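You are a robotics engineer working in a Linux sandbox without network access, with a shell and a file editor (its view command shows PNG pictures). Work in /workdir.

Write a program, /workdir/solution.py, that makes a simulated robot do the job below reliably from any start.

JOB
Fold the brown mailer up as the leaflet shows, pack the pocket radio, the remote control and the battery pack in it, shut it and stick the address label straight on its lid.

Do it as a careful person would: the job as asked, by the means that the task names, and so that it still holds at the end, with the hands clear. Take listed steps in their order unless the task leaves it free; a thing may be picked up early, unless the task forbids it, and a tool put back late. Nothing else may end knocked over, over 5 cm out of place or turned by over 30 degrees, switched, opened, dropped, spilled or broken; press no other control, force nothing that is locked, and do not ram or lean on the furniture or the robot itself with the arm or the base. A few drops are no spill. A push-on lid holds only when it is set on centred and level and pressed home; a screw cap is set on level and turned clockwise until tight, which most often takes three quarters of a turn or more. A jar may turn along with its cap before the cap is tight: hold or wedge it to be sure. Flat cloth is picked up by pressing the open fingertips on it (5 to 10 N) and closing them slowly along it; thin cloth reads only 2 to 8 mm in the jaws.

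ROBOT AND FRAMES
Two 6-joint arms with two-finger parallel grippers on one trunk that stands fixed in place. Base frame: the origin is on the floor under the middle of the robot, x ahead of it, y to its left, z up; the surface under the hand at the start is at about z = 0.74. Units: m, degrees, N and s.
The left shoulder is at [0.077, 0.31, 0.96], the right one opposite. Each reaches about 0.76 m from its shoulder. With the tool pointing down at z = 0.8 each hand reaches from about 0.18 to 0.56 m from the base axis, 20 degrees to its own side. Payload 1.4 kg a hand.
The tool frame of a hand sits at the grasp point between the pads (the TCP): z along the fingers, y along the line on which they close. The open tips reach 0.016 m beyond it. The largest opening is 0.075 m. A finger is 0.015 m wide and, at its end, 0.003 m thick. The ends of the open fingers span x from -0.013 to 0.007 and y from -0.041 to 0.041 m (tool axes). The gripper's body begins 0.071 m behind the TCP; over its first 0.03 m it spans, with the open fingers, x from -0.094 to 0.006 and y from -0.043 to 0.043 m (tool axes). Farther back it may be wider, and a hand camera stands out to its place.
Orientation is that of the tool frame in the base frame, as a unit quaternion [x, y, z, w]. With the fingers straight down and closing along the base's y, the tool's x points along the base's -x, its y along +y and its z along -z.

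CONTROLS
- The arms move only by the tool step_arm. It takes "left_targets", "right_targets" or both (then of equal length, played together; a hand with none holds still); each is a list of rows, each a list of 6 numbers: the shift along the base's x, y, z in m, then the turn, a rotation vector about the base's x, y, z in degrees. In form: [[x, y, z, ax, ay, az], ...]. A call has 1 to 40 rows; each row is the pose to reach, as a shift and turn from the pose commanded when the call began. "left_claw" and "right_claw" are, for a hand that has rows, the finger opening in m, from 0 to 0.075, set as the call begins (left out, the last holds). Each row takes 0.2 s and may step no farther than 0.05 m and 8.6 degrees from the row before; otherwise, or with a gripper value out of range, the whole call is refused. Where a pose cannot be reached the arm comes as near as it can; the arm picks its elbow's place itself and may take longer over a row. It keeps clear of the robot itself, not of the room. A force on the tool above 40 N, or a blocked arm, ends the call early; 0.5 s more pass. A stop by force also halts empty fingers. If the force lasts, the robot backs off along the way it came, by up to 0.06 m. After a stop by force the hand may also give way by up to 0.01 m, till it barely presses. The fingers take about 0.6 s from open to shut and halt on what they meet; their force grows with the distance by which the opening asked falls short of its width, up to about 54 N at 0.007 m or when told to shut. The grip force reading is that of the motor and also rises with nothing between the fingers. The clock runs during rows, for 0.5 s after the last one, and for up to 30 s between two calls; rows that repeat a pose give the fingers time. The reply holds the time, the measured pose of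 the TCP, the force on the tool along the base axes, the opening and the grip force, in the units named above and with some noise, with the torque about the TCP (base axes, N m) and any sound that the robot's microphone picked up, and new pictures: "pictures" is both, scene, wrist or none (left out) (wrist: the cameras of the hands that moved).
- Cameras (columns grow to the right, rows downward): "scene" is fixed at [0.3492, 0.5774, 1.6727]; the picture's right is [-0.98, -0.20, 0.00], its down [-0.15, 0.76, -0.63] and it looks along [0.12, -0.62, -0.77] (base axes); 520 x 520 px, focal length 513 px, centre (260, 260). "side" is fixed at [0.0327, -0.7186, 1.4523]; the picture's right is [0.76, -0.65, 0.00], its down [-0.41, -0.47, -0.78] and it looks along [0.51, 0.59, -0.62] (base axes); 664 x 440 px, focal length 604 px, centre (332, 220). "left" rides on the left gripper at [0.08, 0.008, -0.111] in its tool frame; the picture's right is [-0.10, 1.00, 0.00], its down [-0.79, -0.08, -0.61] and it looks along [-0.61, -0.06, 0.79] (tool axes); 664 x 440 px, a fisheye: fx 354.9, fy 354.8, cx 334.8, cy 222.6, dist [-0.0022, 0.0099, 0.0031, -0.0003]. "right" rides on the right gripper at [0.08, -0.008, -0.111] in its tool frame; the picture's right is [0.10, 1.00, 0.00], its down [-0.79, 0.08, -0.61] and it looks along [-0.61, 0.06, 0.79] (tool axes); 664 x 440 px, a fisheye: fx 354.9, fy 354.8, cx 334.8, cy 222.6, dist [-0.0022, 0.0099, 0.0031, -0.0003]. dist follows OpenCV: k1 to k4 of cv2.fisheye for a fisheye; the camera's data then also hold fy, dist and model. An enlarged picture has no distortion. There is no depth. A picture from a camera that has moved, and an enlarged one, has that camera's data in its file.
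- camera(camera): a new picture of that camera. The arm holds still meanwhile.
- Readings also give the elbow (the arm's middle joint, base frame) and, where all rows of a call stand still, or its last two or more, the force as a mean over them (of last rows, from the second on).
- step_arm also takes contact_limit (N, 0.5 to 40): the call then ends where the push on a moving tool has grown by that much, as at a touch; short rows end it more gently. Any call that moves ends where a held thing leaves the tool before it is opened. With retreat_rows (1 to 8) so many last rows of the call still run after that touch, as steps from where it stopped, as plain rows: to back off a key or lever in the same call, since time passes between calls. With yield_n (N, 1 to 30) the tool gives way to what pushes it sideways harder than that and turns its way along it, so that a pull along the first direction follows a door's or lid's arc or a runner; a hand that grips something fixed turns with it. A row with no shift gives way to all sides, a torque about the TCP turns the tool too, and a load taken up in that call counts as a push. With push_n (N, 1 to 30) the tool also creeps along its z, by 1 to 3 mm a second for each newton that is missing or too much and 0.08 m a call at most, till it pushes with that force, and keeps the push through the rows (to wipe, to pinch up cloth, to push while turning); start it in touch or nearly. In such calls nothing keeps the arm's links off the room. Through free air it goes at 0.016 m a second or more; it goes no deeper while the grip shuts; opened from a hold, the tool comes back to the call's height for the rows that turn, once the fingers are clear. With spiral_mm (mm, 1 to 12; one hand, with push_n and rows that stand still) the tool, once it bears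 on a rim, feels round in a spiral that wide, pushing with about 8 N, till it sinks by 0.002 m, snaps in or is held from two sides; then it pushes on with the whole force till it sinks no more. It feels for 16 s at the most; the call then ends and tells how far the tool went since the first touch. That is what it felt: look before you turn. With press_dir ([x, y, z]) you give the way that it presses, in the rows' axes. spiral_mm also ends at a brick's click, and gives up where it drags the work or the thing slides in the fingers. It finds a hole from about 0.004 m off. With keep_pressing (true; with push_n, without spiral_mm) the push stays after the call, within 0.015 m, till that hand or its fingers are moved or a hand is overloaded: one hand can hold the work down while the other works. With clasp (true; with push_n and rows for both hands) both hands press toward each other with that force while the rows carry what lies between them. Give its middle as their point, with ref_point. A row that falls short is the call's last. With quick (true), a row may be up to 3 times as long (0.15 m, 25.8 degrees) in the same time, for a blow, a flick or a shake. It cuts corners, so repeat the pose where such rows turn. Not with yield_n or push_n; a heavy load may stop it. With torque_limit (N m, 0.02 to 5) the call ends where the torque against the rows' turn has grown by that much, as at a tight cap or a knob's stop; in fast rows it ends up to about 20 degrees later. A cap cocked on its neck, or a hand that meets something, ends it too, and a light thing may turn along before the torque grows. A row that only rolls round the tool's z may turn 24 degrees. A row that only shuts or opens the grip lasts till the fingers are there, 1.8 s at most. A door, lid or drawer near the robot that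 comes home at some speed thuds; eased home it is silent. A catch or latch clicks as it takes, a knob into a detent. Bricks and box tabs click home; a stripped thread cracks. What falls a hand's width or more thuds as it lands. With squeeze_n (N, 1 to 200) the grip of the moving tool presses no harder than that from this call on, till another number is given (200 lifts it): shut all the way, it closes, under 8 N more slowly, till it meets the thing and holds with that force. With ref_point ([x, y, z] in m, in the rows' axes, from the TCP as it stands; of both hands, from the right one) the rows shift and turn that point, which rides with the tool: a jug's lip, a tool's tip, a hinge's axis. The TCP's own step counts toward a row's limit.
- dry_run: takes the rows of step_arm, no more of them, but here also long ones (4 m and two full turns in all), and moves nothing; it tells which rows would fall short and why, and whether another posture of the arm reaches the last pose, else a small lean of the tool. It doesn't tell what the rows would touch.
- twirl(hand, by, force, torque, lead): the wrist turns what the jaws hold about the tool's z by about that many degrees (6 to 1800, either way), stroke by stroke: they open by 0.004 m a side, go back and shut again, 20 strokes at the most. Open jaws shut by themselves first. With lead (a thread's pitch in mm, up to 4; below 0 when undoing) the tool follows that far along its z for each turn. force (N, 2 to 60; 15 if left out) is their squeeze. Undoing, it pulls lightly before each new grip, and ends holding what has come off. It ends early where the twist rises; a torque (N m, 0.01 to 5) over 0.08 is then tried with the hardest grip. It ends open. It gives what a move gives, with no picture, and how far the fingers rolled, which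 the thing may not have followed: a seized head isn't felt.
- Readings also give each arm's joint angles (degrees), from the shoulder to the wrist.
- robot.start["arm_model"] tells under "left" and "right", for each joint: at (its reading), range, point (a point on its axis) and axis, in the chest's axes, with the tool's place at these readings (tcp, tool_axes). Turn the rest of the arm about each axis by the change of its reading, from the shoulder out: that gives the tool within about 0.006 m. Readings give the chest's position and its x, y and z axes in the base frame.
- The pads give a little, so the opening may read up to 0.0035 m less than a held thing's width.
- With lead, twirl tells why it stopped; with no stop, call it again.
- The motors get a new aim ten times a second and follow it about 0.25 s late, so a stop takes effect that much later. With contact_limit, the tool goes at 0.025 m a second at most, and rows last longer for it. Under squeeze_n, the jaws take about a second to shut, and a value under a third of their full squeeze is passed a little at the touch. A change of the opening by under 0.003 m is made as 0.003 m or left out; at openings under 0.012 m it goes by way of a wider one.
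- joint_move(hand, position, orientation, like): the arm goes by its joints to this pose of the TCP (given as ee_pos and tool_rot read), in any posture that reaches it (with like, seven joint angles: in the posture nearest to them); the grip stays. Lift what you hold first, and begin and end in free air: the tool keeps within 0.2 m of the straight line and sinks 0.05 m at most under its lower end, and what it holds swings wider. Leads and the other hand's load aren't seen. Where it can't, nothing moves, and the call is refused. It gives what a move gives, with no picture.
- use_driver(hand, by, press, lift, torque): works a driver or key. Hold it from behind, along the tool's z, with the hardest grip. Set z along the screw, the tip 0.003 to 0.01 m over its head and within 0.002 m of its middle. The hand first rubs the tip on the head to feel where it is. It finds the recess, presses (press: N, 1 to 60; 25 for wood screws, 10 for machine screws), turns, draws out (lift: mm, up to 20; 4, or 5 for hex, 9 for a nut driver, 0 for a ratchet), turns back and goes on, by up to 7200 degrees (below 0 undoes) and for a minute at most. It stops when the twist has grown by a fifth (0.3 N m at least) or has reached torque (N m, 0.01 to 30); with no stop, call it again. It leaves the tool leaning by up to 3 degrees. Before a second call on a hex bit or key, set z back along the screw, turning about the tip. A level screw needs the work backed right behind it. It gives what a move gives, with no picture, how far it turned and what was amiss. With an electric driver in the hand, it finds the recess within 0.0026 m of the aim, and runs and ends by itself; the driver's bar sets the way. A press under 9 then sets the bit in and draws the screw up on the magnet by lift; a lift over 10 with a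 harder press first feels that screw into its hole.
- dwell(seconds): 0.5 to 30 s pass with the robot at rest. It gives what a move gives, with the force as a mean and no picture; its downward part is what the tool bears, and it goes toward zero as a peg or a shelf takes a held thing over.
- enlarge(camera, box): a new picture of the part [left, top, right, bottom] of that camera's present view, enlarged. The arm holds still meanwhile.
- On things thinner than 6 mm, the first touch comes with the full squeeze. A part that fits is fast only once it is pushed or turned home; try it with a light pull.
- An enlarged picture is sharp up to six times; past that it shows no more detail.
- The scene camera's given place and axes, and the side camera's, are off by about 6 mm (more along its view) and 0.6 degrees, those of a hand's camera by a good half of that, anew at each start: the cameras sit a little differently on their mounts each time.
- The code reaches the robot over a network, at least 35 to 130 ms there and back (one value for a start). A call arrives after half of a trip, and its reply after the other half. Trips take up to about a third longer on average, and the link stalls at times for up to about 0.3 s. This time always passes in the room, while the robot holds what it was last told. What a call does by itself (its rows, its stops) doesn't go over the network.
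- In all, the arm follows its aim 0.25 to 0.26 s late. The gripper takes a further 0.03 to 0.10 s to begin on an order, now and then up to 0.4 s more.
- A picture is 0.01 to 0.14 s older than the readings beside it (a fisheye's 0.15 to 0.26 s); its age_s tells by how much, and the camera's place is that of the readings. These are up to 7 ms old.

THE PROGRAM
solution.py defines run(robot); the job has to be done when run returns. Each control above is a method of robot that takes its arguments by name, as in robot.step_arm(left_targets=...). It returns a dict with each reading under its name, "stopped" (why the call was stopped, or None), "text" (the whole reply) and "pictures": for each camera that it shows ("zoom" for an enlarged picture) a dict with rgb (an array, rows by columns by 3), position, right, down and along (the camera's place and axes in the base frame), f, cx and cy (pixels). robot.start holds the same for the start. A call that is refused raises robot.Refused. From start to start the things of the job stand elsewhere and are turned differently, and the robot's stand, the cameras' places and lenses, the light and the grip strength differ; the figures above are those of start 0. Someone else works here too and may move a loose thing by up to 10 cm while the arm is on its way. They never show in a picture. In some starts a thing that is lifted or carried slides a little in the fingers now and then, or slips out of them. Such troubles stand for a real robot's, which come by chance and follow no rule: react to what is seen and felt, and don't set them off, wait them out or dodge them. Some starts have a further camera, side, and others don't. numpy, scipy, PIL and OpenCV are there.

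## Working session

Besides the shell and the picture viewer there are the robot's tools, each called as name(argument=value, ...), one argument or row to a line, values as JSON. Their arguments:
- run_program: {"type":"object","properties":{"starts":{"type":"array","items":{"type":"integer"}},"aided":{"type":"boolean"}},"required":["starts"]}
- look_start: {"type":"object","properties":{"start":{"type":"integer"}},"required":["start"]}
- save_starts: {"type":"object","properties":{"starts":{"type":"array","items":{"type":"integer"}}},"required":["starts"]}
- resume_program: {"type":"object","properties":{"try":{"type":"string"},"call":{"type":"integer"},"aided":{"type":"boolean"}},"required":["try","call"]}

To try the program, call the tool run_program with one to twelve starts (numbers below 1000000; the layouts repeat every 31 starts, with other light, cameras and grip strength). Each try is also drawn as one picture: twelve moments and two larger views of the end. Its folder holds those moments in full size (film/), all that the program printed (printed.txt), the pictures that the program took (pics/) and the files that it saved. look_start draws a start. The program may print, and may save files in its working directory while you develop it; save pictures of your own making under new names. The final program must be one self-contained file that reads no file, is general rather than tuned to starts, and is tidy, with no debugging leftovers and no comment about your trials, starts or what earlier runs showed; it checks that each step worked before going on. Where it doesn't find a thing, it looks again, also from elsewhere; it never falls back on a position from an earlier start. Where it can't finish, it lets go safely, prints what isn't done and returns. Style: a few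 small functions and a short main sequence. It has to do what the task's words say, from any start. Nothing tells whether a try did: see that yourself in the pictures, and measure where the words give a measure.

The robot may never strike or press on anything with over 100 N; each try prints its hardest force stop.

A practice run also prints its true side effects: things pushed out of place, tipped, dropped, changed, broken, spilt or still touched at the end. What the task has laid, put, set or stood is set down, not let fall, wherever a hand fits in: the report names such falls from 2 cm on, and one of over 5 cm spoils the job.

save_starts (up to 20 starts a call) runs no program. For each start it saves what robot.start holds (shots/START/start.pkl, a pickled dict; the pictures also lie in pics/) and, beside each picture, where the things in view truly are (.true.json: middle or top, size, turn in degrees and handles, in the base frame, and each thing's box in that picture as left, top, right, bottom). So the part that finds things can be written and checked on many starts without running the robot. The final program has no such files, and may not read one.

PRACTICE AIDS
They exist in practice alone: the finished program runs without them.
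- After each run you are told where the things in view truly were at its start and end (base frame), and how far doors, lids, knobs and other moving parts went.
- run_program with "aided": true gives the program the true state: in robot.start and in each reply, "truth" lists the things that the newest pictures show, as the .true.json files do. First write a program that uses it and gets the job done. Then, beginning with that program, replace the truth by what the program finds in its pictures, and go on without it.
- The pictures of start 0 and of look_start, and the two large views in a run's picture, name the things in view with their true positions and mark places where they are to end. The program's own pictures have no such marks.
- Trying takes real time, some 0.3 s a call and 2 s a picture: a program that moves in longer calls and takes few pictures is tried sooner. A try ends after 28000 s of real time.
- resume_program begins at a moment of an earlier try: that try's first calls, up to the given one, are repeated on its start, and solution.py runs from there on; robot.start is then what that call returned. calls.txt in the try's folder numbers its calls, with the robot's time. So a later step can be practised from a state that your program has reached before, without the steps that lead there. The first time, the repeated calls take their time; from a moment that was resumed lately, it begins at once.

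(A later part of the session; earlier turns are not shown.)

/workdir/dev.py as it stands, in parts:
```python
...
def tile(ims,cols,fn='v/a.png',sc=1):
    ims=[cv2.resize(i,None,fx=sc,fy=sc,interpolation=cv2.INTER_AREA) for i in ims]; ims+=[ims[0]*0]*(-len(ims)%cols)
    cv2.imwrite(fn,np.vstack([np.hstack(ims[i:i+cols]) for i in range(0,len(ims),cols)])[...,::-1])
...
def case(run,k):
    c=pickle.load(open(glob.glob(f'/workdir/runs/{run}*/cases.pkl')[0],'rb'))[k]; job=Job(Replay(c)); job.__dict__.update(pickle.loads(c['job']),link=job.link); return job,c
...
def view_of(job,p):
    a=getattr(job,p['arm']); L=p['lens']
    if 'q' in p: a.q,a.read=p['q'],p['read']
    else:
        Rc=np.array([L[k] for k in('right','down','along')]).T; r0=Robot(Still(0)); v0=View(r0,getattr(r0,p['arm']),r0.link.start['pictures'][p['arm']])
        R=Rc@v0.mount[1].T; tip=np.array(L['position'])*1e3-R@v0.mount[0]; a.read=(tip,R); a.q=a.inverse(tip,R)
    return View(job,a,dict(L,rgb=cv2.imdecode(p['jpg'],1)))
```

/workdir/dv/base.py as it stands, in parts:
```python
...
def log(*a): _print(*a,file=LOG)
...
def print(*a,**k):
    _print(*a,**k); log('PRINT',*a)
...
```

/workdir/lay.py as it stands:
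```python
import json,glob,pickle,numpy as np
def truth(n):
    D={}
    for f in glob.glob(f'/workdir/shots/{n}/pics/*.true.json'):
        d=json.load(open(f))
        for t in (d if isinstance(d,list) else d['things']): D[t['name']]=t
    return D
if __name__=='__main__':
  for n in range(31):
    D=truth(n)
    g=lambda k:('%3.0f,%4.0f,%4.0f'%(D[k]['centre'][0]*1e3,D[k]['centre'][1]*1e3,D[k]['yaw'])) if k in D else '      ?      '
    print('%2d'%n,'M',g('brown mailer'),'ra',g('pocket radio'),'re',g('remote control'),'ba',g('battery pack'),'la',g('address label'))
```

run_program(
  starts=[14,0],
  aided=true,
)

```text
start 14: the program ran to its end; ended at 888 s after 548 calls; force stops 1, the hardest at 40 N; side effects: none; picture: runs/113_start14/film.png
truly, at the start (base frame, m): brown mailer middle [0.376, -0.081, 0.741], turned -82.0 degrees; pocket radio middle [0.334, 0.216, 0.748], turned -82.0 degrees; brown mailer inside top [0.38, -0.08, 0.743], turned -82.0 degrees; remote control middle [0.462, 0.275, 0.748], turned -116.0 degrees; battery pack middle [0.545, 0.192, 0.748], turned -96.0 degrees; address label middle [0.449, -0.428, 0.815], turned -71.0 degrees; brown mailer front wall middle [0.289, -0.093, 0.741], turned to 0.0 degrees (shut 90.0, open 0.0); brown mailer right front ear middle [0.306, -0.21, 0.741], turned to -0.0 degrees (shut 90.0, open 0.0); brown mailer right outer wall middle [0.393, -0.212, 0.741], turned to -0.0 degrees (shut 90.0, open 0.0); brown mailer left front ear middle [0.274, 0.025, 0.741], turned to -0.0 degrees (shut 90.0, open 0.0); brown mailer right wall top middle [0.398, -0.249, 0.741], turned to 0.0 degrees (shut 90.0, open 0.0); brown mailer back wall middle [0.463, -0.069, 0.741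], turned to -0.0 degrees (shut 90.0, open 0.0); brown mailer left outer wall middle [0.358, 0.05, 0.741], turned to -0.0 degrees (shut 90.0, open 0.0); brown mailer right back ear middle [0.477, -0.187, 0.741], turned to 0.0 degrees (shut 90.0, open 0.0); brown mailer right inner wall middle [0.403, -0.286, 0.741], turned to 0.0 degrees (shut 90.0, open 0.0); brown mailer left wall top middle [0.353, 0.087, 0.741], turned to 0.0 degrees (shut 90.0, open 0.0)
truly, at the end (base frame, m): brown mailer middle [0.413, 0.039, 0.741], turned -91.0 degrees; pocket radio middle [0.333, 0.221, 0.748], turned -85.0 degrees; brown mailer inside top [0.417, 0.039, 0.743], turned -91.0 degrees; remote control middle [0.462, 0.275, 0.748], turned -116.0 degrees; battery pack middle [0.545, 0.192, 0.748], turned -96.0 degrees; address label middle [0.449, -0.428, 0.815], turned -71.0 degrees; brown mailer left inner wall middle [0.415, 0.149, 0.814], turned to 72.7 degrees (shut 90.0, open 0.0); brown mailer right front ear middle [0.381, -0.057, 0.775], turned to 87.9 degrees (shut 90.0, open 0.0); brown mailer right inner wall middle [0.411, -0.148, 0.804], turned to 0.6 degrees (shut 90.0, open 0.0); brown mailer right wall top middle [0.412, -0.118, 0.783], turned to 0.5 degrees (shut 90.0, open 0.0); brown mailer right back ear middle [0.466, -0.062, 0.782], turned to 77.1 degrees (shut 90.0, open 0.0); brown mailer left wall top middle [0.415, 0.18, 0.798], turned to 34.0 degrees (shut 90.0, open 0.0); brown mailer right outer wall middle [0.412, -0.088, 0.761], turned to 35.2 degrees (shut 90.0, open 0.0); brown mailer left front ear middle [0.383, 0.135, 0.775], turned to 88.2 degrees (shut 90.0, open 0.0); brown mailer front wall middle [0.358, 0.039, 0.775], turned to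 87.3 degrees (shut 90.0, open 0.0); brown mailer right lid wing middle [0.541, -0.075, 0.836], turned to 0.1 degrees (shut 90.0, open 0.0)
truly, parts that move: brown mailer front wall turns from 90 (shut) to 0 (open) degrees: 0 at the start, -2.6 to 162.1 on the way, 87.3 at the end; brown mailer right front ear turns from 90 (shut) to 0 (open) degrees: -0 at the start, -78.9 to 158.3 on the way, 87.9 at the end; brown mailer right outer wall turns from 90 (shut) to 0 (open) degrees: -0 at the start, -0.1 to 87 on the way, 35.2 at the end; brown mailer left front ear turns from 90 (shut) to 0 (open) degrees: -0 at the start, -78.9 to 156.8 on the way, 88.2 at the end; brown mailer right wall top turns from 90 (shut) to 0 (open) degrees: 0 at the start, -0.1 to 9.6 on the way, 0.5 at the end; brown mailer back wall turns from 90 (shut) to 0 (open) degrees: -0 at the start, -0.2 to 110.6 on the way, 54.2 at the end; brown mailer left outer wall turns from 90 (shut) to 0 (open) degrees: -0 at the start, -0 to 90.5 on the way, 52.2 at the end; brown mailer right back ear turns from 90 (shut) to 0 (open) degrees: 0 at the start, 0 to 133.3 on the way, 77.1 at the end
raise_walls: stopped in row 4 (right hand): the force on the tool passed its limit at 40 N (the readings are from after the stop); the commanded pose is now the measured one
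fold_left: the left back ear would not fold
fold_left: the left front ear would not fold
lock_left: the left side wall did not lock
lock_left: the left side wall did not lock
lock_left: the left side wall did not lock
lock_left: stopped in row 3 (left hand): the held thing left the tool; the commanded pose is now the measured one
FAILED 4 lock_left stopped in row 3 (left hand): the held thing left the tool; the commanded pose is now the measured one

start 0: the program ran to its end; ended at 82 s after 78 calls; force stops 0; side effects: none; picture: runs/113_start0/film.png
truly, at the start (base frame, m): brown mailer middle [0.453, -0.14, 0.741], turned -129.0 degrees; pocket radio middle [0.407, 0.209, 0.748], turned -94.0 degrees; brown mailer inside top [0.456, -0.143, 0.743], turned -129.0 degrees; remote control middle [0.486, 0.251, 0.748], turned -89.0 degrees; battery pack middle [0.594, 0.232, 0.748], turned -75.0 degrees; address label middle [0.534, -0.466, 0.815], turned -98.0 degrees; brown mailer right front ear middle [0.311, -0.179, 0.741], turned to -0.0 degrees (shut 90.0, open 0.0); brown mailer right outer wall middle [0.37, -0.244, 0.741], turned to -0.0 degrees (shut 90.0, open 0.0); brown mailer right wall top middle [0.346, -0.273, 0.741], turned to -0.0 degrees (shut 90.0, open 0.0); brown mailer front wall middle [0.384, -0.085, 0.741], turned to 0.0 degrees (shut 90.0, open 0.0); brown mailer right inner wall middle [0.323, -0.301, 0.741], turned to 0.0 degrees (shut 90.0, open 0.0); brown mailer right back ear middle [0.446, -0.287, 0.741], turned to 0.0 degrees (shut 90.0, open 0.0); brown mailer back wall middle [0.521, -0.195, 0.741], turned to -0.0 degrees (shut 90.0, open 0.0); brown mailer left front ear middle [0.459, 0.007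, 0.741], turned to -0.0 degrees (shut 90.0, open 0.0); brown mailer left outer wall middle [0.535, -0.037, 0.741], turned to -0.0 degrees (shut 90.0, open 0.0); brown mailer right lid wing middle [0.518, -0.337, 0.741], turned to 0.0 degrees (shut 90.0, open 0.0)
truly, at the end (base frame, m): brown mailer middle [0.448, -0.134, 0.742], turned -124.0 degrees; pocket radio middle [0.407, 0.209, 0.748], turned -94.0 degrees; brown mailer inside top [0.451, -0.136, 0.743], turned -124.0 degrees; remote control middle [0.486, 0.251, 0.748], turned -89.0 degrees; battery pack middle [0.594, 0.232, 0.748], turned -75.0 degrees; address label middle [0.534, -0.466, 0.815], turned -98.0 degrees; brown mailer right wall top middle [0.351, -0.274, 0.742], turned to -0.0 degrees (shut 90.0, open 0.0); brown mailer right outer wall middle [0.373, -0.243, 0.742], turned to 0.1 degrees (shut 90.0, open 0.0); brown mailer right inner wall middle [0.331, -0.304, 0.742], turned to -0.0 degrees (shut 90.0, open 0.0); brown mailer right back ear middle [0.452, -0.281, 0.742], turned to 0.0 degrees (shut 90.0, open 0.0); brown mailer left front ear middle [0.443, 0.013, 0.742], turned to 0.0 degrees (shut 90.0, open 0.0); brown mailer right front ear middle [0.309, -0.183, 0.742], turned to 0.0 degrees (shut 90.0, open 0.0); brown mailer right lid wing middle [0.528, -0.325, 0.742], turned to 0.0 degrees (shut 90.0, open 0.0); brown mailer left wall top middle [0.544, 0.006, 0.742], turned to -0.0 degrees (shut 90.0, open 0.0); brown mailer left inner wall middle [0.564, 0.036, 0.742], turned to -0.0 degrees (shut 90.0, open 0.0); brown mailer left outer wall middle [0.523, -0.025, 0.742], turned to 0.0 degrees (shut 90.0, open 0.0)
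truly, parts that move: brown mailer right front ear turns from 90 (shut) to 0 (open) degrees: -0 at the start, -0 to -0 on the way, 0 at the end; brown mailer right outer wall turns from 90 (shut) to 0 (open) degrees: -0 at the start, -0 to 0.2 on the way, 0.1 at the end; brown mailer right wall top turns from 90 (shut) to 0 (open) degrees: -0 at the start, -0 to -0 on the way, -0 at the end; brown mailer front wall turns from 90 (shut) to 0 (open) degrees: 0 at the start, 0 to 0 on the way, 0 at the end; brown mailer right inner wall turns from 90 (shut) to 0 (open) degrees: 0 at the start, 0 to 0 on the way, -0 at the end; brown mailer right back ear turns from 90 (shut) to 0 (open) degrees: 0 at the start, 0 to 0 on the way, 0 at the end; brown mailer back wall turns from 90 (shut) to 0 (open) degrees: -0 at the start, -0 to -0 on the way, 0 at the end; brown mailer left front ear turns from 90 (shut) to 0 (open) degrees: -0 at the start, -0 to -0 on the way, 0 at the end
raise_walls: the mailer does not look as it should
raise_walls: the mailer does not look as it should
raise_walls: the mailer does not look as it should
raise_walls: the mailer does not look as it should
FAILED 1 raise_walls the mailer does not look as it should
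```

```bash
cd /workdir; ./lg 113_start14; ./lg 113_start0
```

```text
STEP 0 survey
FIND 0 3 remote control [463.5 274.4 -116.4] [1.5 -0.6 -0.4]
FIND 0 3 pocket radio [335.9 216.6 -83.5] [1.9 0.6 -1.5]
FIND 0 3 battery pack [549.4 192.2 -96.5] [4.4 0.2 -0.5]
FIND 1 5 address label [450.7 -433.8 -71.9] [1.7 -5.8 -0.9]
MARK 1 call 38 t 47.9 real 51 pics 22
STEP 1 raise_walls
LOOK 2 #41 lay_out:893 m0.95 [376.5 -82.8 -82.5] > [377.5 -82.8 -82.5] err [1.5 -1.8 -0.5] 
LOOK 3 #52 raise_front:968 m0.96 [377.5 -82.8 -82.5] > [376.7 -83.1 -82.8] err [2.7 -1.1 0.2] 
LOOK 4 #63 raise_front:968 m0.96 [376.7 -83.1 -82.8] > [376.5 -83.3 -82.7] err [2.5 -1.3 0.3] fr=12>14(?)
PRINT raise_walls: stopped in row 4 (right hand): the force on the tool passed its limit at 40 N (the readings are from after the stop); the commanded pose is now the measured one
LOOK 5 #76 m0.96 [376.5 -83.3 -82.7] > [376.4 -83.5 -82.7] err [2.4 -1.5 0.3] fr=14>12(?)
LOOK 6 #89 raise_front:968 m0.95 [376.4 -83.5 -82.7] > [377.1 -79.4 -82.5] err [2.1 -2.4 -0.5] fr=44>49(?)
LOOK 7 #98 steady:994<slide:989<raise_back:1017 m0.95 [321. -99.4 -95.] > [314. -97.4 -94.7] err [3. 1.6 0.3] fr=80>80(81)
LOOK 8 #121 steady:994<slide:989<raise_back:1049 m0.99 [385. -97.4 -92.] > [381.4 -99.9 -92.3] err [3.4 1.1 -0.3] fr=80>76(81) ba=49>54(51)
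LOOK 9 #139 overbend_front:1084 m0.94 [381.4 -99.9 -92.3] > [390.3 -108. -84.5] err [0.3 -2. -0.5] fr=87>87(?) ba=54>53(?) Lfrea=-45>-45(-45) Rfrea=-45>-45(-45)
MARK 2 call 140 t 231.2 real 211 pics 36
STEP 2 fold_left
LOOK 10 #147 steady:994<slide:989<fold_side:1203 m0.95 [395. -98. -90.] > [391.2 -99.2 -89.9] err [2.2 -1.2 0.1] fr=83>84(83) ba=53>53(51) Lfrea=-45>-45(-45) Rfrea=-45>-45(-45)
LOOK 11 #154 steady:994<fold_side:1213 m0.92 [391.2 -99.2 -89.9] > [392.8 -102.2 -90.3] err [1.8 -2.2 -0.3] fr=84>84(83) ba=53>48(46) Lfrea=-45>-45(-45) Rfrea=-45>-44(-45) Lbaea=78>55(?)
LOOK 12 #161 steady:994<fold_side:1213 m0.94 [392.8 -102.2 -90.3] > [393.9 -103.8 -90.7] err [1.9 -0.8 0.3] fr=84>83(82) ba=48>48(46) Lfrea=-45>-45(-45) Rfrea=-44>-44(-45) Lbaea=78>56(?)
LOOK 13 #168 steady:994<fold_side:1213 m0.91 [393.9 -103.8 -90.7] > [397.1 -108.8 -91.9] err [2.1 0.2 0.1] fr=83>80(83) ba=48>46(44) Lfrea=-45>-52(-57) Rfrea=-44>-42(-45) Lbaea=78>59(?)
PRINT fold_left: the left back ear would not fold
LOOK 14 #176 m0.92 [397.1 -108.8 -91.9] > [379. -117.2 -92.4] err [3. -1.2 -0.4] fr=80>78(?) ba=46>49(?) Lfrea=-52>-40(-45) Rfrea=-42>-38(-45) Lbaea=59>78(?)
LOOK 15 #183 steady:994<slide:989<fold_side:1203 m0.90 [395. -97.2 -90.] > [393.6 -96.2 -89.7] err [1.6 -0.2 -0.7] fr=83>82(84) ba=49>49(46) Lfrea=-40>-40(-44) Rfrea=-38>-39(-42) Lbaea=78>78(?)
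LOOK 16 #190 steady:994<fold_side:1213 m0.94 [393.6 -96.2 -89.7] > [393.2 -96.7 -89.4] err [2.2 -0.7 -0.4] fr=82>75(83) ba=49>49(46) Lfrea=80>-1(78) Rfrea=-39>-35(-42) Lbaea=78>78(?)
LOOK 17 #197 steady:994<fold_side:1213 m0.91 [393.2 -96.7 -89.4] > [392.7 -96.6 -88.6] err [2.7 -0.6 -0.6] fr=75>75(83) ba=49>49(46) Lfrea=80>-0(83) Rfrea=-35>-35(-42) Lbaea=78>78(?)
LOOK 18 #204 steady:994<fold_side:1213 m0.92 [392.7 -96.6 -88.6] > [391.4 -96.3 -88.] err [2.4 -0.3 0.] fr=75>76(84) ba=49>49(46) Lfrea=80>-0(88) Rfrea=-35>-35(-42) Lbaea=78>78(?)
PRINT fold_left: the left front ear would not fold
LOOK 19 #212 m0.90 [391.4 -96.3 -88.] > [372.5 -107.6 -87.7] err [3.5 -0.6 -0.7] fr=76>78(?) ba=49>51(?) Lfrea=-0>20(88) Rfrea=-35>-36(-42) Lbaea=78>77(76)
LOOK 20 #219 steady:994<slide:989<fold_side:1203 m0.92 [395. -97.6 -90.] > [392.4 -95.9 -89.8] err [3.4 0.1 0.2] fr=83>83(84) ba=51>51(48) Lfrea=20>20(88) Rfrea=-36>-37(-39) Lbaea=77>77(?)
LOOK 21 #226 steady:994<fold_side:1213 m0.90 [392.4 -95.9 -89.8] > [389.6 -96.9 -89.4] err [3.6 0.1 -0.4] fr=83>81(83) ba=51>50(48) Lfrea=80>81(88) Rfrea=-37>-36(-39) Lbaea=77>77(?)
LOOK 22 #235 steady:994<fold_side:1213 m0.91 [389.6 -96.9 -89.4] > [389. -105.1 -90.9] err [2. 1.9 0.1] fr=81>81(83) ba=50>50(48) Lfrea=81>81(88) Rfrea=-36>-36(-39) Lbaea=77>77(?) Lou=40>43(?) Lto=3>3(1)
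LOOK 23 #242 fold_side:1217 m0.95 [389. -105.1 -90.9] > [387.7 -106. -90.9] err [1.7 -1. 0.1] fr=86>82(?) ba=50>51(?) Lfrea=81>79(88) Rfrea=-36>-36(-39) Lbaea=77>78(76) Lou=43>42(42) Lto=3>4(1)
MARK 3 call 243 t 422.9 real 425 pics 53
STEP 3 fold_right
LOOK 24 #250 steady:994<slide:989<fold_side:1203 m0.87 [395. 28. -90.] > [387.8 29.5 -90.] err [3.8 -5.5 0.] fr=83>85(85) ba=51>52(48) li=0>0(6) Lfrea=79>79(88) Rfrea=-36>-38(-39) Lbaea=78>78(76) Lou=42>41(42) 
LOOK 25 #257 steady:994<fold_side:1213 m0.90 [387.8 29.5 -90.] > [388.4 35.5 -89.5] err [2.4 -3.5 -0.5] fr=85>81(84) ba=52>52(48) Lfrea=79>79(88) Rfrea=-38>-42(-45) Lbaea=78>79(76) Rbaea=78>58(?) Lou=41>40(42) 
LOOK 26 #264 steady:994<fold_side:1213 m0.90 [388.4 35.5 -89.5] > [390.4 40.2 -88.9] err [2.4 -3.8 0.1] fr=81>83(83) ba=52>52(48) Lfrea=79>79(88) Rfrea=-42>-45(-45) Lbaea=79>79(76) Rbaea=78>59(?) Lou=40>40(42) 
LOOK 27 #271 steady:994<fold_side:1213 m0.90 [390.4 40.2 -88.9] > [392.4 45.2 -88.3] err [2.4 -3.8 -0.3] fr=83>84(83) ba=52>52(48) Lfrea=79>79(88) Rfrea=-45>-46(-45) Lbaea=79>79(76) Rbaea=78>77(?) Lou=40>40(42)
LOOK 28 #278 steady:994<fold_side:1213 m0.92 [392.4 45.2 -88.3] > [389.8 47.8 -88.4] err [1.8 -3.2 -0.4] fr=84>75(84) ba=52>51(48) Lfrea=79>79(88) Rfrea=80>-1(83) Lbaea=79>79(76) Rbaea=77>77(?) Lou=40>40(42) Lt
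LOOK 29 #285 steady:994<fold_side:1213 m0.93 [389.8 47.8 -88.4] > [387.6 49.9 -89.1] err [2.6 -3.1 -0.1] fr=75>75(84) ba=51>52(48) Lfrea=79>79(88) Rfrea=80>76(88) Lbaea=79>79(76) Rbaea=77>76(?) Lou=40>40(42) Lt
LOOK 30 #294 steady:994<fold_side:1213 m0.95 [387.6 49.9 -89.1] > [384.9 56.3 -87.9] err [2.9 -5.7 0.1] fr=75>73(85) ba=52>51(49) Lfrea=79>79(88) Rfrea=76>72(88) Lbaea=79>79(76) Rbaea=76>76(?) Lou=40>44(48) Rou
LOOK 31 #301 fold_side:1217 m0.93 [384.9 56.3 -87.9] > [382.7 60.4 -87.5] err [1.7 -1.6 -0.5] fr=86>83(?) ba=51>51(?) Lfrea=79>77(88) Rfrea=72>71(88) Lbaea=79>79(76) Rbaea=76>79(77) Lou=44>43(43) Rou=44>41(43) 
MARK 4 call 302 t 542.6 real 559 pics 62
STEP 4 lock_left
LOOK 32 #309 steady:994<slide:989<hold_back_ear:1274<lock_side:1310 m0.93 [400. 50. -90.] > [395.8 49. -89.5] err [1.8 -6. 0.5] fr=85>85(87) ba=51>51(49) Lfrea=77>77(88) Rfrea=71>71(88) Lbaea=79>79(76) Rbaea=79
LOOK 33 #319 hold_back_ear:1284<lock_side:1310 m0.90 [395.8 49. -89.5] > [397.4 50.9 -90.] err [2.4 -2.1 0.] fr=86>82(84) ba=82>83(79) li=0>0(6) Lfrea=77>78(?) Rfrea=71>70(88) Lbaea=79>79(?) Rbaea=79>80(90) Lou
LOOK 34 #369 lock_side:1322 m0.95 [397.4 50.9 -90.] > [390.5 48.7 -92.9] err [2.5 -2.3 -0.9] fr=88>84(?) ba=88>54(?) Lfrea=88>88(88) Rfrea=70>69(83) Lbaea=88>88(?) Rbaea=80>79(77) Lou=90>49(50) Rou=42>33(34) Lt
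PRINT lock_left: the left side wall did not lock
LOOK 35 #372 m0.95 [390.5 48.7 -92.9] > [389.7 48.8 -92.9] err [1.7 -2.2 -0.9] fr=84>81(?) ba=54>54(?) Lfrea=88>88(88) Rfrea=69>58(83) Lbaea=88>85(76) Rbaea=79>78(77) Lou=49>49(50) Rou=33>32(34) Lto=44>37(34) R
LOOK 36 #379 steady:994<slide:989<hold_back_ear:1274<lock_side:1310 m0.94 [400. 48.8 -90.] > [399.3 46.6 -89.7] err [1.3 -3.4 0.3] fr=85>85(86) ba=54>52(53) Lfrea=88>88(88) Rfrea=58>58(83) Lbaea=85>83(76) Rbaea
LOOK 37 #389 hold_back_ear:1284<lock_side:1310 m0.96 [399.3 46.6 -89.7] > [402.2 46.1 -89.7] err [2.2 -2.9 0.3] fr=86>81(86) ba=82>80(81) Lfrea=88>90(?) Rfrea=58>55(88) Lbaea=83>83(?) Rbaea=78>78(90) Lou=50>43(
LOOK 38 #438 lock_side:1322 m0.89 [402.2 46.1 -89.7] > [410.2 44.4 -99.9] err [1.2 -0.6 0.1] fr=88>86(?) ba=88>54(?) Lfrea=88>88(88) Rfrea=55>53(82) Lbaea=88>88(?) Rbaea=78>78(77) Lou=90>49(50) Rou=34>33(35) Lt
PRINT lock_left: the left side wall did not lock
LOOK 39 #443 m0.91 [410.2 44.4 -99.9] > [411.2 43.5 -100.1] err [2.2 -1.5 -0.1] fr=86>84(?) ba=54>54(?) Lfrea=88>82(88) Rfrea=53>48(82) Lbaea=88>79(?) Rbaea=78>77(77) Lou=49>49(50) Rou=33>34(35) Lto=57>39(59) R
LOOK 40 #450 steady:994<slide:989<hold_back_ear:1274<lock_side:1310 m0.93 [411.2 43.5 -90.] > [407.8 45. -90.3] err [2.8 -4. -0.3] fr=85>85(86) ba=54>52(52) Lfrea=82>82(88) Rfrea=48>48(82) Lbaea=79>79(76) Rbaea
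LOOK 41 #460 hold_back_ear:1284<lock_side:1310 m0.93 [407.8 45. -90.3] > [409.3 45.1 -90.9] err [3.3 -2.9 0.1] fr=86>81(86) ba=82>78(79) Lfrea=82>84(?) Rfrea=48>44(88) Lbaea=79>79(?) Rbaea=77>77(89) Lou=51>41(?
LOOK 42 #509 lock_side:1322 m0.96 [409.3 45.1 -90.9] > [412.2 43.4 -92.8] err [1.2 -2.6 -0.8] fr=88>83(?) ba=88>55(?) Lfrea=88>88(88) Rfrea=44>41(88) Lbaea=88>86(76) Rbaea=77>78(77) Lou=90>50(52) Rou=33>33(35) 
PRINT lock_left: the left side wall did not lock
LOOK 43 #512 m0.96 [412.2 43.4 -92.8] > [412.7 43.4 -92.8] err [1.7 -2.6 -0.8] fr=83>81(?) ba=55>55(?) Lfrea=88>86(88) Rfrea=41>35(88) Lbaea=86>79(76) Rbaea=78>80(77) Lou=50>50(52) Rou=33>33(35) Lto=47>46(59) R
LOOK 44 #519 steady:994<slide:989<hold_back_ear:1274<lock_side:1310 m0.98 [412.7 43.4 -90.] > [413.1 41.4 -90.2] err [1.1 -3.6 -0.2] fr=85>85(85) ba=55>53(53) Lfrea=86>86(88) Rfrea=35>35(88) Lbaea=79>78(76) Rba
LOOK 45 #529 hold_back_ear:1284<lock_side:1310 m0.96 [413.1 41.4 -90.2] > [415.1 40.5 -90.6] err [3.1 -2.5 0.4] fr=86>81(87) ba=82>79(80) Lfrea=86>87(?) Rfrea=35>34(88) Lbaea=78>78(?) Rbaea=80>80(89) Lou=48>42(
PRINT lock_left: stopped in row 3 (left hand): the held thing left the tool; the commanded pose is now the measured one
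PRINT FAILED 4 lock_left stopped in row 3 (left hand): the held thing left the tool; the commanded pose is now the measured one
FAILED stopped in row 3 (left hand): the held thing left the tool; the commanded pose is now the measured one
  #66 t100 pinch_front:939<raise_front:957 R[  60 -107   11]>[  61 -108   10] o38.9 f[0 0 0] s2  !! stopped in row 4 (right hand): the force on the tool passed its limit at 40 N (the readings are from
  #538 t875 seat_tabs:1251<lock_side:1319 L[-94 -15  31]>[-91  -7  41] o8.4 f[0 0 0] s2  !! stopped in row 3 (left hand): the held thing left the tool; the commanded pose is now the measured one
STEP 0 survey
FIND 0 2 remote control [485.6 241. -89.7] [-0.4 -10. -0.7]
FIND 0 2 pocket radio [409.7 202.2 -95.2] [2.7 -6.8 -1.2]
FIND 0 2 battery pack [596.8 223.8 -76.4] [2.8 -8.2 -1.4]
FIND 1 2 address label [527.7 -480.7 -98.7] [-6.3 -14.7 -0.7]
MARK 1 call 30 t 38.3 real 39 pics 18
STEP 1 raise_walls
LOOK 2 #33 lay_out:893 m0.98 [446.8 -149.6 -129.6] > [448.1 -149.9 -129.5] err [-4.9 -9.9 -0.5] 
LOOK 3 #65 lay_out:893 m0.45 [428.4 -109.9 -94.8] > [428.4 -109.9 -94.8] err [-19.6 24.1 29.2] 
PRINT raise_walls: the mailer does not look as it should
LOOK 4 #70 m0.18 [428.4 -109.9 -94.8] > [428.4 -109.9 -94.8] err [-19.6 24.1 29.2] 
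PRINT raise_walls: the mailer does not look as it should
LOOK 5 #73 m0.35 [428.4 -109.9 -94.8] > [428.4 -109.9 -94.8] err [-19.6 24.1 29.2] 
PRINT raise_walls: the mailer does not look as it should
LOOK 6 #78 m0.32 [428.4 -109.9 -94.8] > [428.4 -109.9 -94.8] err [-19.6 24.1 29.2] 
PRINT raise_walls: the mailer does not look as it should
PRINT FAILED 1 raise_walls the mailer does not look as it should
FAILED the mailer does not look as it should
```

```bash
cd /workdir; ./lg 113_start0 34 62 | cut -d' ' -f2,4- | awk 'NR<9||NR%3==0'; ./lg 113_start14 64 68; cat > t.py <<'E'
from dev import *
ims=[]
for k in (11,16,14):
    job,c=case('113_start14',k)
    for p in c['seen'][:2 if k==14 else 1]:
        v=view_of(job,p); ims.append(v.lens['rgb'][:340,60:620])
tile(ims,2)
E
python3 t.py
```

```text
#34 drag_flat:882 L[-85 -40 113]>[-84 -39 114] o0.0 f[0 0 0] s5 R[85 30 113]>[86 30 112] o0.0 f[0 0 0] s5 
#35 press:764 L[-85 -40 18]>[-83 -39 17] o0.0 f[0 -1 0] s1 R[85 30 18]>[86 28 15] o0.0 f[1 0 2] s2 
#36 press:765 L[-85 -40 1]>[-83 -40 6] o0.0 f[0 1 -2] s6 R[85 30 1]>[87 29 4] o0.0 f[-2 1 -4] s5 
#37 press:766 L[-85 -40 6]>[-83 -41 6] o0.0 f[0 -1 -4] s3 R[85 30 4]>[87 29 4] o0.0 f[0 0 -5] s5 
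#38 drag:862 L[-82 -46 6]>[-81 -43 5] o0.0 f[0 -5 -3] s7 R[84 29 4]>[85 28 5] o0.0 f[-3 0 -5] s4 
#39 drag:862 L[-80 -47 5]>[-81 -43 5] o0.0 f[0 -7 -2] s6 R[82 28 5]>[77 28 7] o0.0 f[-2 0 -3] s2 
#40 drag:862 L[-80 -48 5]>[-81 -44 5] o0.0 f[1 -8 -2] s7 R[75 29 7]>[76 28 4] o0.0 f[-2 0 -4] s8 
#41 drag:862 L[-80 -49 5]>[-81 -45 4] o0.0 f[1 -9 -2] s7 R[74 28 4]>[75 28 4] o0.0 f[-6 1 -7] s7 
#42 drag:862 L[-80 -50 4]>[-80 -46 4] o0.0 f[1 -10 -2] s8 R[73 28 4]>[62 30 6] o0.0 f[-2 0 -2] s4 
#45 drag:862 L[-79 -55 4]>[-80 -52 4] o0.0 f[2 -10 -2] s7 R[58 30 5]>[57 29 5] o0.0 f[-5 0 -6] s6 
#48 drag:862 L[-78 -61 4]>[-79 -57 4] o0.0 f[1 -11 -2] s8 R[43 32 5]>[43 31 4] o0.0 f[-3 0 -6] s5 
#51 drag:862 L[-77 -64 4]>[-78 -60 4] o0.0 f[1 -12 -1] s9 R[42 31 4]>[42 31 4] o0.0 f[-4 1 -6] s7 
#54 drag:862 L[-77 -66 4]>[-78 -61 4] o0.0 f[1 -12 -1] s8 R[41 31 4]>[42 31 4] o0.0 f[-4 1 -6] s6 
#57 drag:862 L[-77 -66 4]>[-78 -61 4] o0.0 f[1 -12 -1] s7 R[41 31 4]>[42 31 4] o0.0 f[-4 1 -6] s7 
#60 drag:862 L[-77 -66 4]>[-78 -61 4] o0.0 f[1 -12 -1] s9 R[41 31 4]>[42 31 4] o0.0 f[-4 1 -7] s8 
 #64 t97 pinch_front:937 R[60 -113 80]>[61 -115 80] o38.9 f[0 0 0] s2 
 #65 t98 pinch_front:938 R[60 -112 30]>[60 -113 29] o38.9 f[0 -1 1] s2 
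 #66 t100 pinch_front:939 R[60 -107 11]>[61 -108 10] o38.9 f[0 0 0] s2 !! stopped in row 4 (right hand): the force on the tool passed its limit at 40 N (the readings are 
PRINT raise_walls: stopped in row 4 (right hand): the force on the tool passed its limit at 40 N (the readings are from after the stop); the commanded pose is now the mea
 #67 t101 withdraw:1354 L[-189 -21 150]>[-189 -21 150] o75.0 f[0 0 0] s1 
 #68 t102 withdraw:1354 L[-203 -23 180]>[-203 -24 181] o75.0 f[0 0 1] s2 
```

View /workdir/v/a.png

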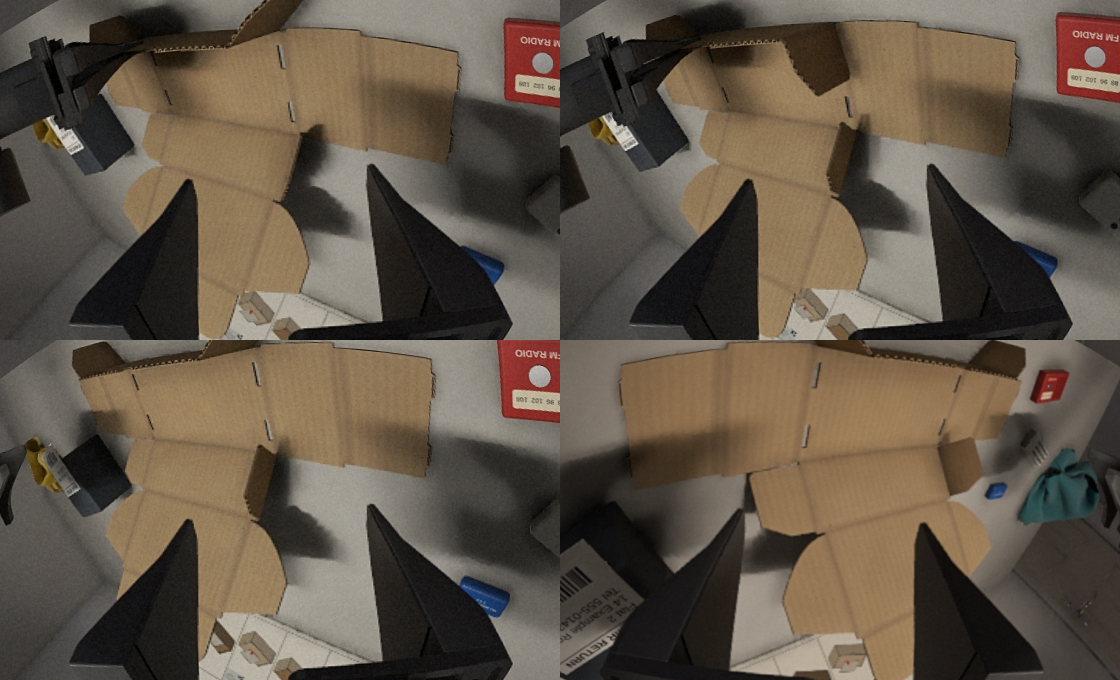

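```bash
cd /workdir; ./lg 113_start14 148 151; ./lg 113_start14 162 165;  grep -n -A14 "^def back_ear" exp/s2.py | tail -16 | cut -c1-260; ./lg 113_start14 320 366 | cut -c1-120
```

```text
 #148 t242 fold_back_ear:1159 L[-187 89 100]>[-191 92 101] o0.0 f[1 0 -1] s7 
 #149 t244 fold_back_ear:1160 L[-132 89 15]>[-132 91 19] o0.0 f[1 0 -1] s5 
 #150 t251 fold_back_ear:1161 L[-66 55 41]>[-61 53 53] o0.0 f[5 11 -8] s13 
 #151 t254 fold_back_ear:1163 L[-141 56 85]>[-141 56 89] o0.0 f[0 0 -1] s3 
 #162 t273 fold_back_ear:1159 L[-190 66 118]>[-190 67 123] o0.0 f[0 0 -1] s5 
 #163 t275 fold_back_ear:1160 L[-135 66 33]>[-134 70 39] o0.0 f[0 0 -2] s1 
 #164 t280 fold_back_ear:1161 L[-61 64 35]>[-62 58 48] o0.0 f[8 18 -14] s19 
 #165 t284 fold_back_ear:1163 L[-141 59 85]>[-141 60 88] o0.0 f[0 0 -1] s3 
81:def back_ear(b,h,th,top=143,rr=37,z=27,wait=8):
82-    s=-1 if h=='left' else 1; d=np.array([0,cd(th),sd(th)]); I=np.array([0,-sd(th),cd(th)]); X=np.array([s,0,0.])
83-    def P(e,off=6,r=rr,F=0,up=0):
84-        be=np.interp(e,[0,40,80,110,140],[175,165,135,118,108]); n=I*cd(e)-X*sd(e)
85-        return b.W(np.array([s*95,54,1.3+up])+d*z+(X*cd(e)+I*sd(e))*r-n*off,z=tilt(55,90+s*(be-90)),y=(-1,0,0),F=F*n)
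86-    b.go(**{h:[P(0,20,110,up=60),P(0,20,85,up=10),P(0,20)],h+'_claw':0}); print('behind',np.round(tip(b,h)),angles(b,h))
87-    b.go(**{h:[P(e,F=2.5) for e in range(0,81,10)]},step=.012); print('ear',np.round(tip(b,h)),angles(b,h))
88-    b.go(**{h:[P(e,4,F=4) for e in np.linspace(90,top,6)]},step=.012,hold=wait); print('ear',np.round(tip(b,h)),angles(b,h)); allang(b)
89-    b.go(**{h:[P(e) for e in np.linspace(top,65,6)]+[P(60,20,60,up=30)]},step=.012); allang(b,'rest')
90-def sw(b,cam,side):
91-    r=b.r.enlarge(camera=cam,box=[60,20,600,400]); D={t['name'][13:]:t['now'] for t in r.get('truth',[]) if 'now' in t}
92-    A=[D.get(k) for k in (side+' outer wall',side+' wall top',side+' inner wall',side+' front ear',side+' back ear','front wall','back wall')]
93-    if None in A[:3]: return A
94-    o,t,i=np.cumsum(A[:3]); return A,round(98.3+68*cd(o)+6.8*cd(t)+69.3*cd(i),1).item(),round(1.3+68*sd(o)+6.8*sd(t)+69.3*sd(i),1).item()
95-def side_wall(b,h,pitch=-25,Y=0,rr=43,lift=60,sq=8):
 #320 t571 roll_inner:1230 L[-235 -15 165]>[-234 -14 172] o0.0 f[1 3 -3] s3 
 #321 t573 roll_inner:1232 L[-180 -15 85]>[-180 -16 92] o0.0 f[3 3 -4] s2 
 #322 t576 roll_inner:1233 L[-102 -15 105]>[-98 -17 113] o0.0 f[2 0 -2] s2 
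 #323 t577 roll_inner:1236 L[-124 -15 78]>[-119 -19 84] o70.3 f[0 0 -1] s2 R[96 26 41]>[94 24 43] o2.0 f[0 1 -22] s19 
 #324 t578 roll_inner:1237 L[-78 -15 71]>[-84 -14 71] o70.3 f[6 2 -6] s4 
 #325 t580 roll_inner:1238 L[-74 -15 47]>[-76 -11 56] o60.5 f[4 3 -10] s3 
 #326 t582 roll_inner:1240 L[-79 -15 38]>[-87 -11 43] o25.5 f[5 3 -9] s6 
 #327 t584 roll_inner:1240 L[-88 -15 33]>[-91 -11 41] o17.4 f[1 2 -7] s4 
 #328 t586 roll_inner:1240 L[-95 -15 33]>[-93 -11 41] o14.6 f[0 2 -6] s1 
 #329 t587 seat_tabs:1251 L[-94 -15 31]>[-94 -11 41] o9.2 f[1 2 -6] s3 
 #330 t588 seat_tabs:1251 L[-94 -15 31]>[-95 -10 41] o8.7 f[1 2 -6] s4 
 #331 t589 seat_tabs:1254 L[-95 -15 31]>[-95 -9 41] o9.0 f[0 2 -6] s4 
 #332 t590 seat_tabs:1255 L[-95 -15 31]>[-96 -10 40] o8.7 f[0 2 -14] s10 
 #333 t592 seat_tabs:1255 L[-97 -15 31]>[-96 -10 40] o9.0 f[-1 1 -14] s13 
 #334 t593 seat_tabs:1255 L[-100 -15 31]>[-97 -10 39] o10.1 f[-2 1 -13] s15 
 #335 t595 seat_tabs:1255 L[-102 -15 31]>[-97 -10 39] o11.8 f[-2 0 -12] s14 
 #336 t596 seat_tabs:1255 L[-102 -15 31]>[-97 -11 39] o11.8 f[-2 0 -18] s20 
 #337 t598 seat_tabs:1256 L[-99 -15 31]>[-94 -17 36] o24.1 f[-1 2 -3] s3 
 #338 t599 seat_tabs:1256 L[-93 -15 31]>[-89 -15 38] o24.1 f[0 3 -5] s4 
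 #339 t601 seat_tabs:1251 L[-94 -15 31]>[-97 -13 37] o8.1 f[1 1 -4] s2 
 #340 t602 seat_tabs:1251 L[-94 -15 31]>[-97 -12 37] o8.1 f[1 1 -4] s1 
 #341 t603 seat_tabs:1254 L[-95 -15 31]>[-97 -12 37] o8.4 f[0 1 -4] s2 
 #342 t604 seat_tabs:1255 L[-95 -15 31]>[-97 -13 36] o8.4 f[0 1 -11] s5 
 #343 t606 seat_tabs:1255 L[-97 -15 31]>[-98 -14 36] o8.7 f[-1 0 -12] s12 
 #344 t607 seat_tabs:1255 L[-100 -15 31]>[-98 -14 36] o10.1 f[-2 1 -11] s12 
 #345 t608 seat_tabs:1255 L[-102 -15 31]>[-99 -14 35] o11.8 f[-2 0 -10] s13 
 #346 t610 seat_tabs:1255 L[-102 -15 31]>[-99 -14 35] o12.0 f[-2 0 -16] s18 
 #347 t612 seat_tabs:1256 L[-99 -15 31]>[-95 -18 36] o24.1 f[-1 2 -3] s2 
 #348 t613 seat_tabs:1256 L[-93 -15 31]>[-91 -15 37] o24.1 f[0 3 -5] s3 
 #349 t614 seat_tabs:1251 L[-94 -15 31]>[-98 -15 36] o8.1 f[1 2 -4] s1 
 #350 t615 seat_tabs:1251 L[-94 -15 31]>[-98 -15 36] o8.1 f[1 2 -5] s1 
 #351 t616 seat_tabs:1254 L[-95 -15 31]>[-98 -14 37] o8.4 f[0 1 -4] s3 
 #352 t618 seat_tabs:1255 L[-95 -15 31]>[-98 -15 36] o8.4 f[1 2 -12] s8 
 #353 t619 seat_tabs:1255 L[-97 -15 31]>[-99 -16 35] o9.0 f[-1 1 -13] s13 
 #354 t620 seat_tabs:1255 L[-100 -15 31]>[-99 -16 35] o10.1 f[-2 1 -11] s14 
 #355 t621 seat_tabs:1255 L[-102 -15 31]>[-100 -16 35] o12.3 f[-2 1 -11] s13 
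 #356 t623 seat_tabs:1255 L[-102 -15 31]>[-100 -16 34] o12.3 f[-2 1 -17] s18 
 #357 t624 seat_tabs:1256 L[-99 -15 31]>[-96 -16 37] o24.4 f[-1 2 -3] s2 
 #358 t626 seat_tabs:1256 L[-93 -15 31]>[-92 -15 37] o24.4 f[0 3 -5] s2 
 #359 t627 seat_tabs:1259 L[-93 -15 31]>[-98 -15 36] o8.4 f[2 3 -6] s5 
 #360 t629 seat_tabs:1260 L[-96 -15 31]>[-100 -16 35] o8.1 f[0 1 -14] s13 
 #361 t630 seat_tabs:1260 L[-99 -15 31]>[-100 -16 35] o8.7 f[-2 1 -14] s18 
 #362 t631 seat_tabs:1260 L[-101 -15 31]>[-100 -16 35] o10.1 f[-2 0 -12] s22 
 #363 t633 seat_tabs:1261 L[-96 -15 31]>[-93 -16 37] o30.2 f[-1 2 -4] s3 
 #364 t634 seat_tabs:1262 L[-95 -15 120]>[-93 -14 127] o30.0 f[0 1 -3] s2 
 #365 t636 lock_side:1320 R[96 26 41]>[101 20 33] o24.9 f[-2 2 -2] s2 
 #366 t637 lock_side:1321 R[96 0 125]>[95 1 130] o24.9 f[-1 2 -3] s2 
```

```bash
cd /workdir; ls runs/113_start14 | head -20; sed -n 320,321p runs/113_start14/calls.txt | cut -c1-300; grep -c . runs/113_start14/calls.txt; python3 - <<'E'
import re,numpy as np
for run in ('113_start14','113_start0'):
  E={'L':[],'R':[]}
  for l in open(f'/workdir/runs/{run}/log.txt'):
    if not l.startswith('  #'): continue
    w=l.split()[2]
    if not re.match(r'(survey|find|steady:xx|lay_out|raise_front|fold_side|lock_side:13(10|22)|grab_front:11[01]|roll_inner:1230|raise_outer|fold_back_ear:1159|fold_front_ear:117)',w): continue
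    for h,a,b in re.findall(r'([LR])\[([-\d ]+)\]>\[([-\d ]+)\]',l):
        a,b=np.array(a.split(),int),np.array(b.split(),int)
        if a[2]>95: E[h].append((l.split()[0],w.split(':')[0][:9],(b-a).tolist()))
  for h in E: print(run,h,' '.join('%s%s'%(w[:6],str(e).replace(' ','')) for n,w,e in E[h][:46:1]))
E
```

```text
calls.txt
cases.pkl
film
film.png
log.txt
marks.pkl
pics
printed.txt
solution.py
320 571.2 s step_arm
321 573.4 s step_arm
548
113_start14 L survey[0,0,1] survey[0,2,-1] survey[-1,1,2] survey[1,0,-1] survey[-1,1,0] survey[-1,-1,0] survey[-1,1,1] find[0,1,-2] find[-1,0,-2] find[-1,-2,-1] lay_ou[2,-1,0] raise_[1,-1,0] raise_[1,-2,0] raise_[0,0,2] fold_b[-4,3,1] fold_s[-1,2,5] fold_b[-3,2,5] fold_s[-1,1,4] fold_b[0,1,5] fold_s[1,1,5] fold_f[-4,3,4] fold_s[-2,4,6] fold_f[-3,3,4] fold_s[-3,4,5] fold_f[-3,5,4] fold_s[-3,5,4] fold_f[-1,1,6] fold_s[1,1,7] raise_[0,2,8] raise_[-1,2,7] fold_s[0,1,6] fold_s[1,1,6] grab_f[1,2,7] fold_s[1,1,5] grab_f[1,2,7] roll_i[1,1,7] lock_s[0,1,6] grab_f[-1,1,1] roll_i[0,0,1] lock_s[0,0,0] grab_f[-1,3,6] roll_i[0,3,7] lock_s[0,3,5] grab_f[-1,1,1] roll_i[-1,2,1]
113_start14 R survey[0,-1,0] survey[0,0,-1] survey[-1,0,1] survey[0,-1,1] survey[0,0,1] survey[-2,-1,-2] survey[0,-1,0] find[2,0,-1] find[-1,-1,-1] find[1,-2,0] find[1,2,2] find[-2,0,-2] lay_ou[0,0,0] raise_[2,0,0] raise_[2,1,0] raise_[-2,-1,2] grab_f[-1,-1,4] grab_f[0,2,5] grab_f[-1,1,4] fold_s[-2,0,4] fold_b[-1,2,5] fold_s[1,1,7] fold_b[0,2,5] fold_s[-1,2,6] fold_b[0,3,7] fold_s[-1,3,4] fold_f[-1,1,5] fold_s[-1,1,3] fold_f[0,0,5] fold_s[-1,2,3] raise_[-1,1,5] raise_[0,1,5] fold_s[0,1,4] fold_s[-2,0,5] lock_s[0,-1,5] lock_s[1,-3,1] lock_s[1,-2,2]
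113_start0 L survey[0,-1,-1] survey[-2,0,-2] survey[0,0,1] survey[0,-2,-2] survey[-1,1,0] survey[-2,0,-1] survey[-1,0,2] find[2,-1,-4] find[2,-1,-1] lay_ou[2,-2,-2] lay_ou[0,1,0]
113_start0 R survey[-1,0,0] survey[0,-1,-1] survey[-1,1,1] survey[0,-1,0] survey[-1,-1,0] survey[-1,1,0] survey[0,0,1] find[1,1,-2] find[0,-2,-3] lay_ou[1,0,0] lay_ou[-1,-1,-1]
```

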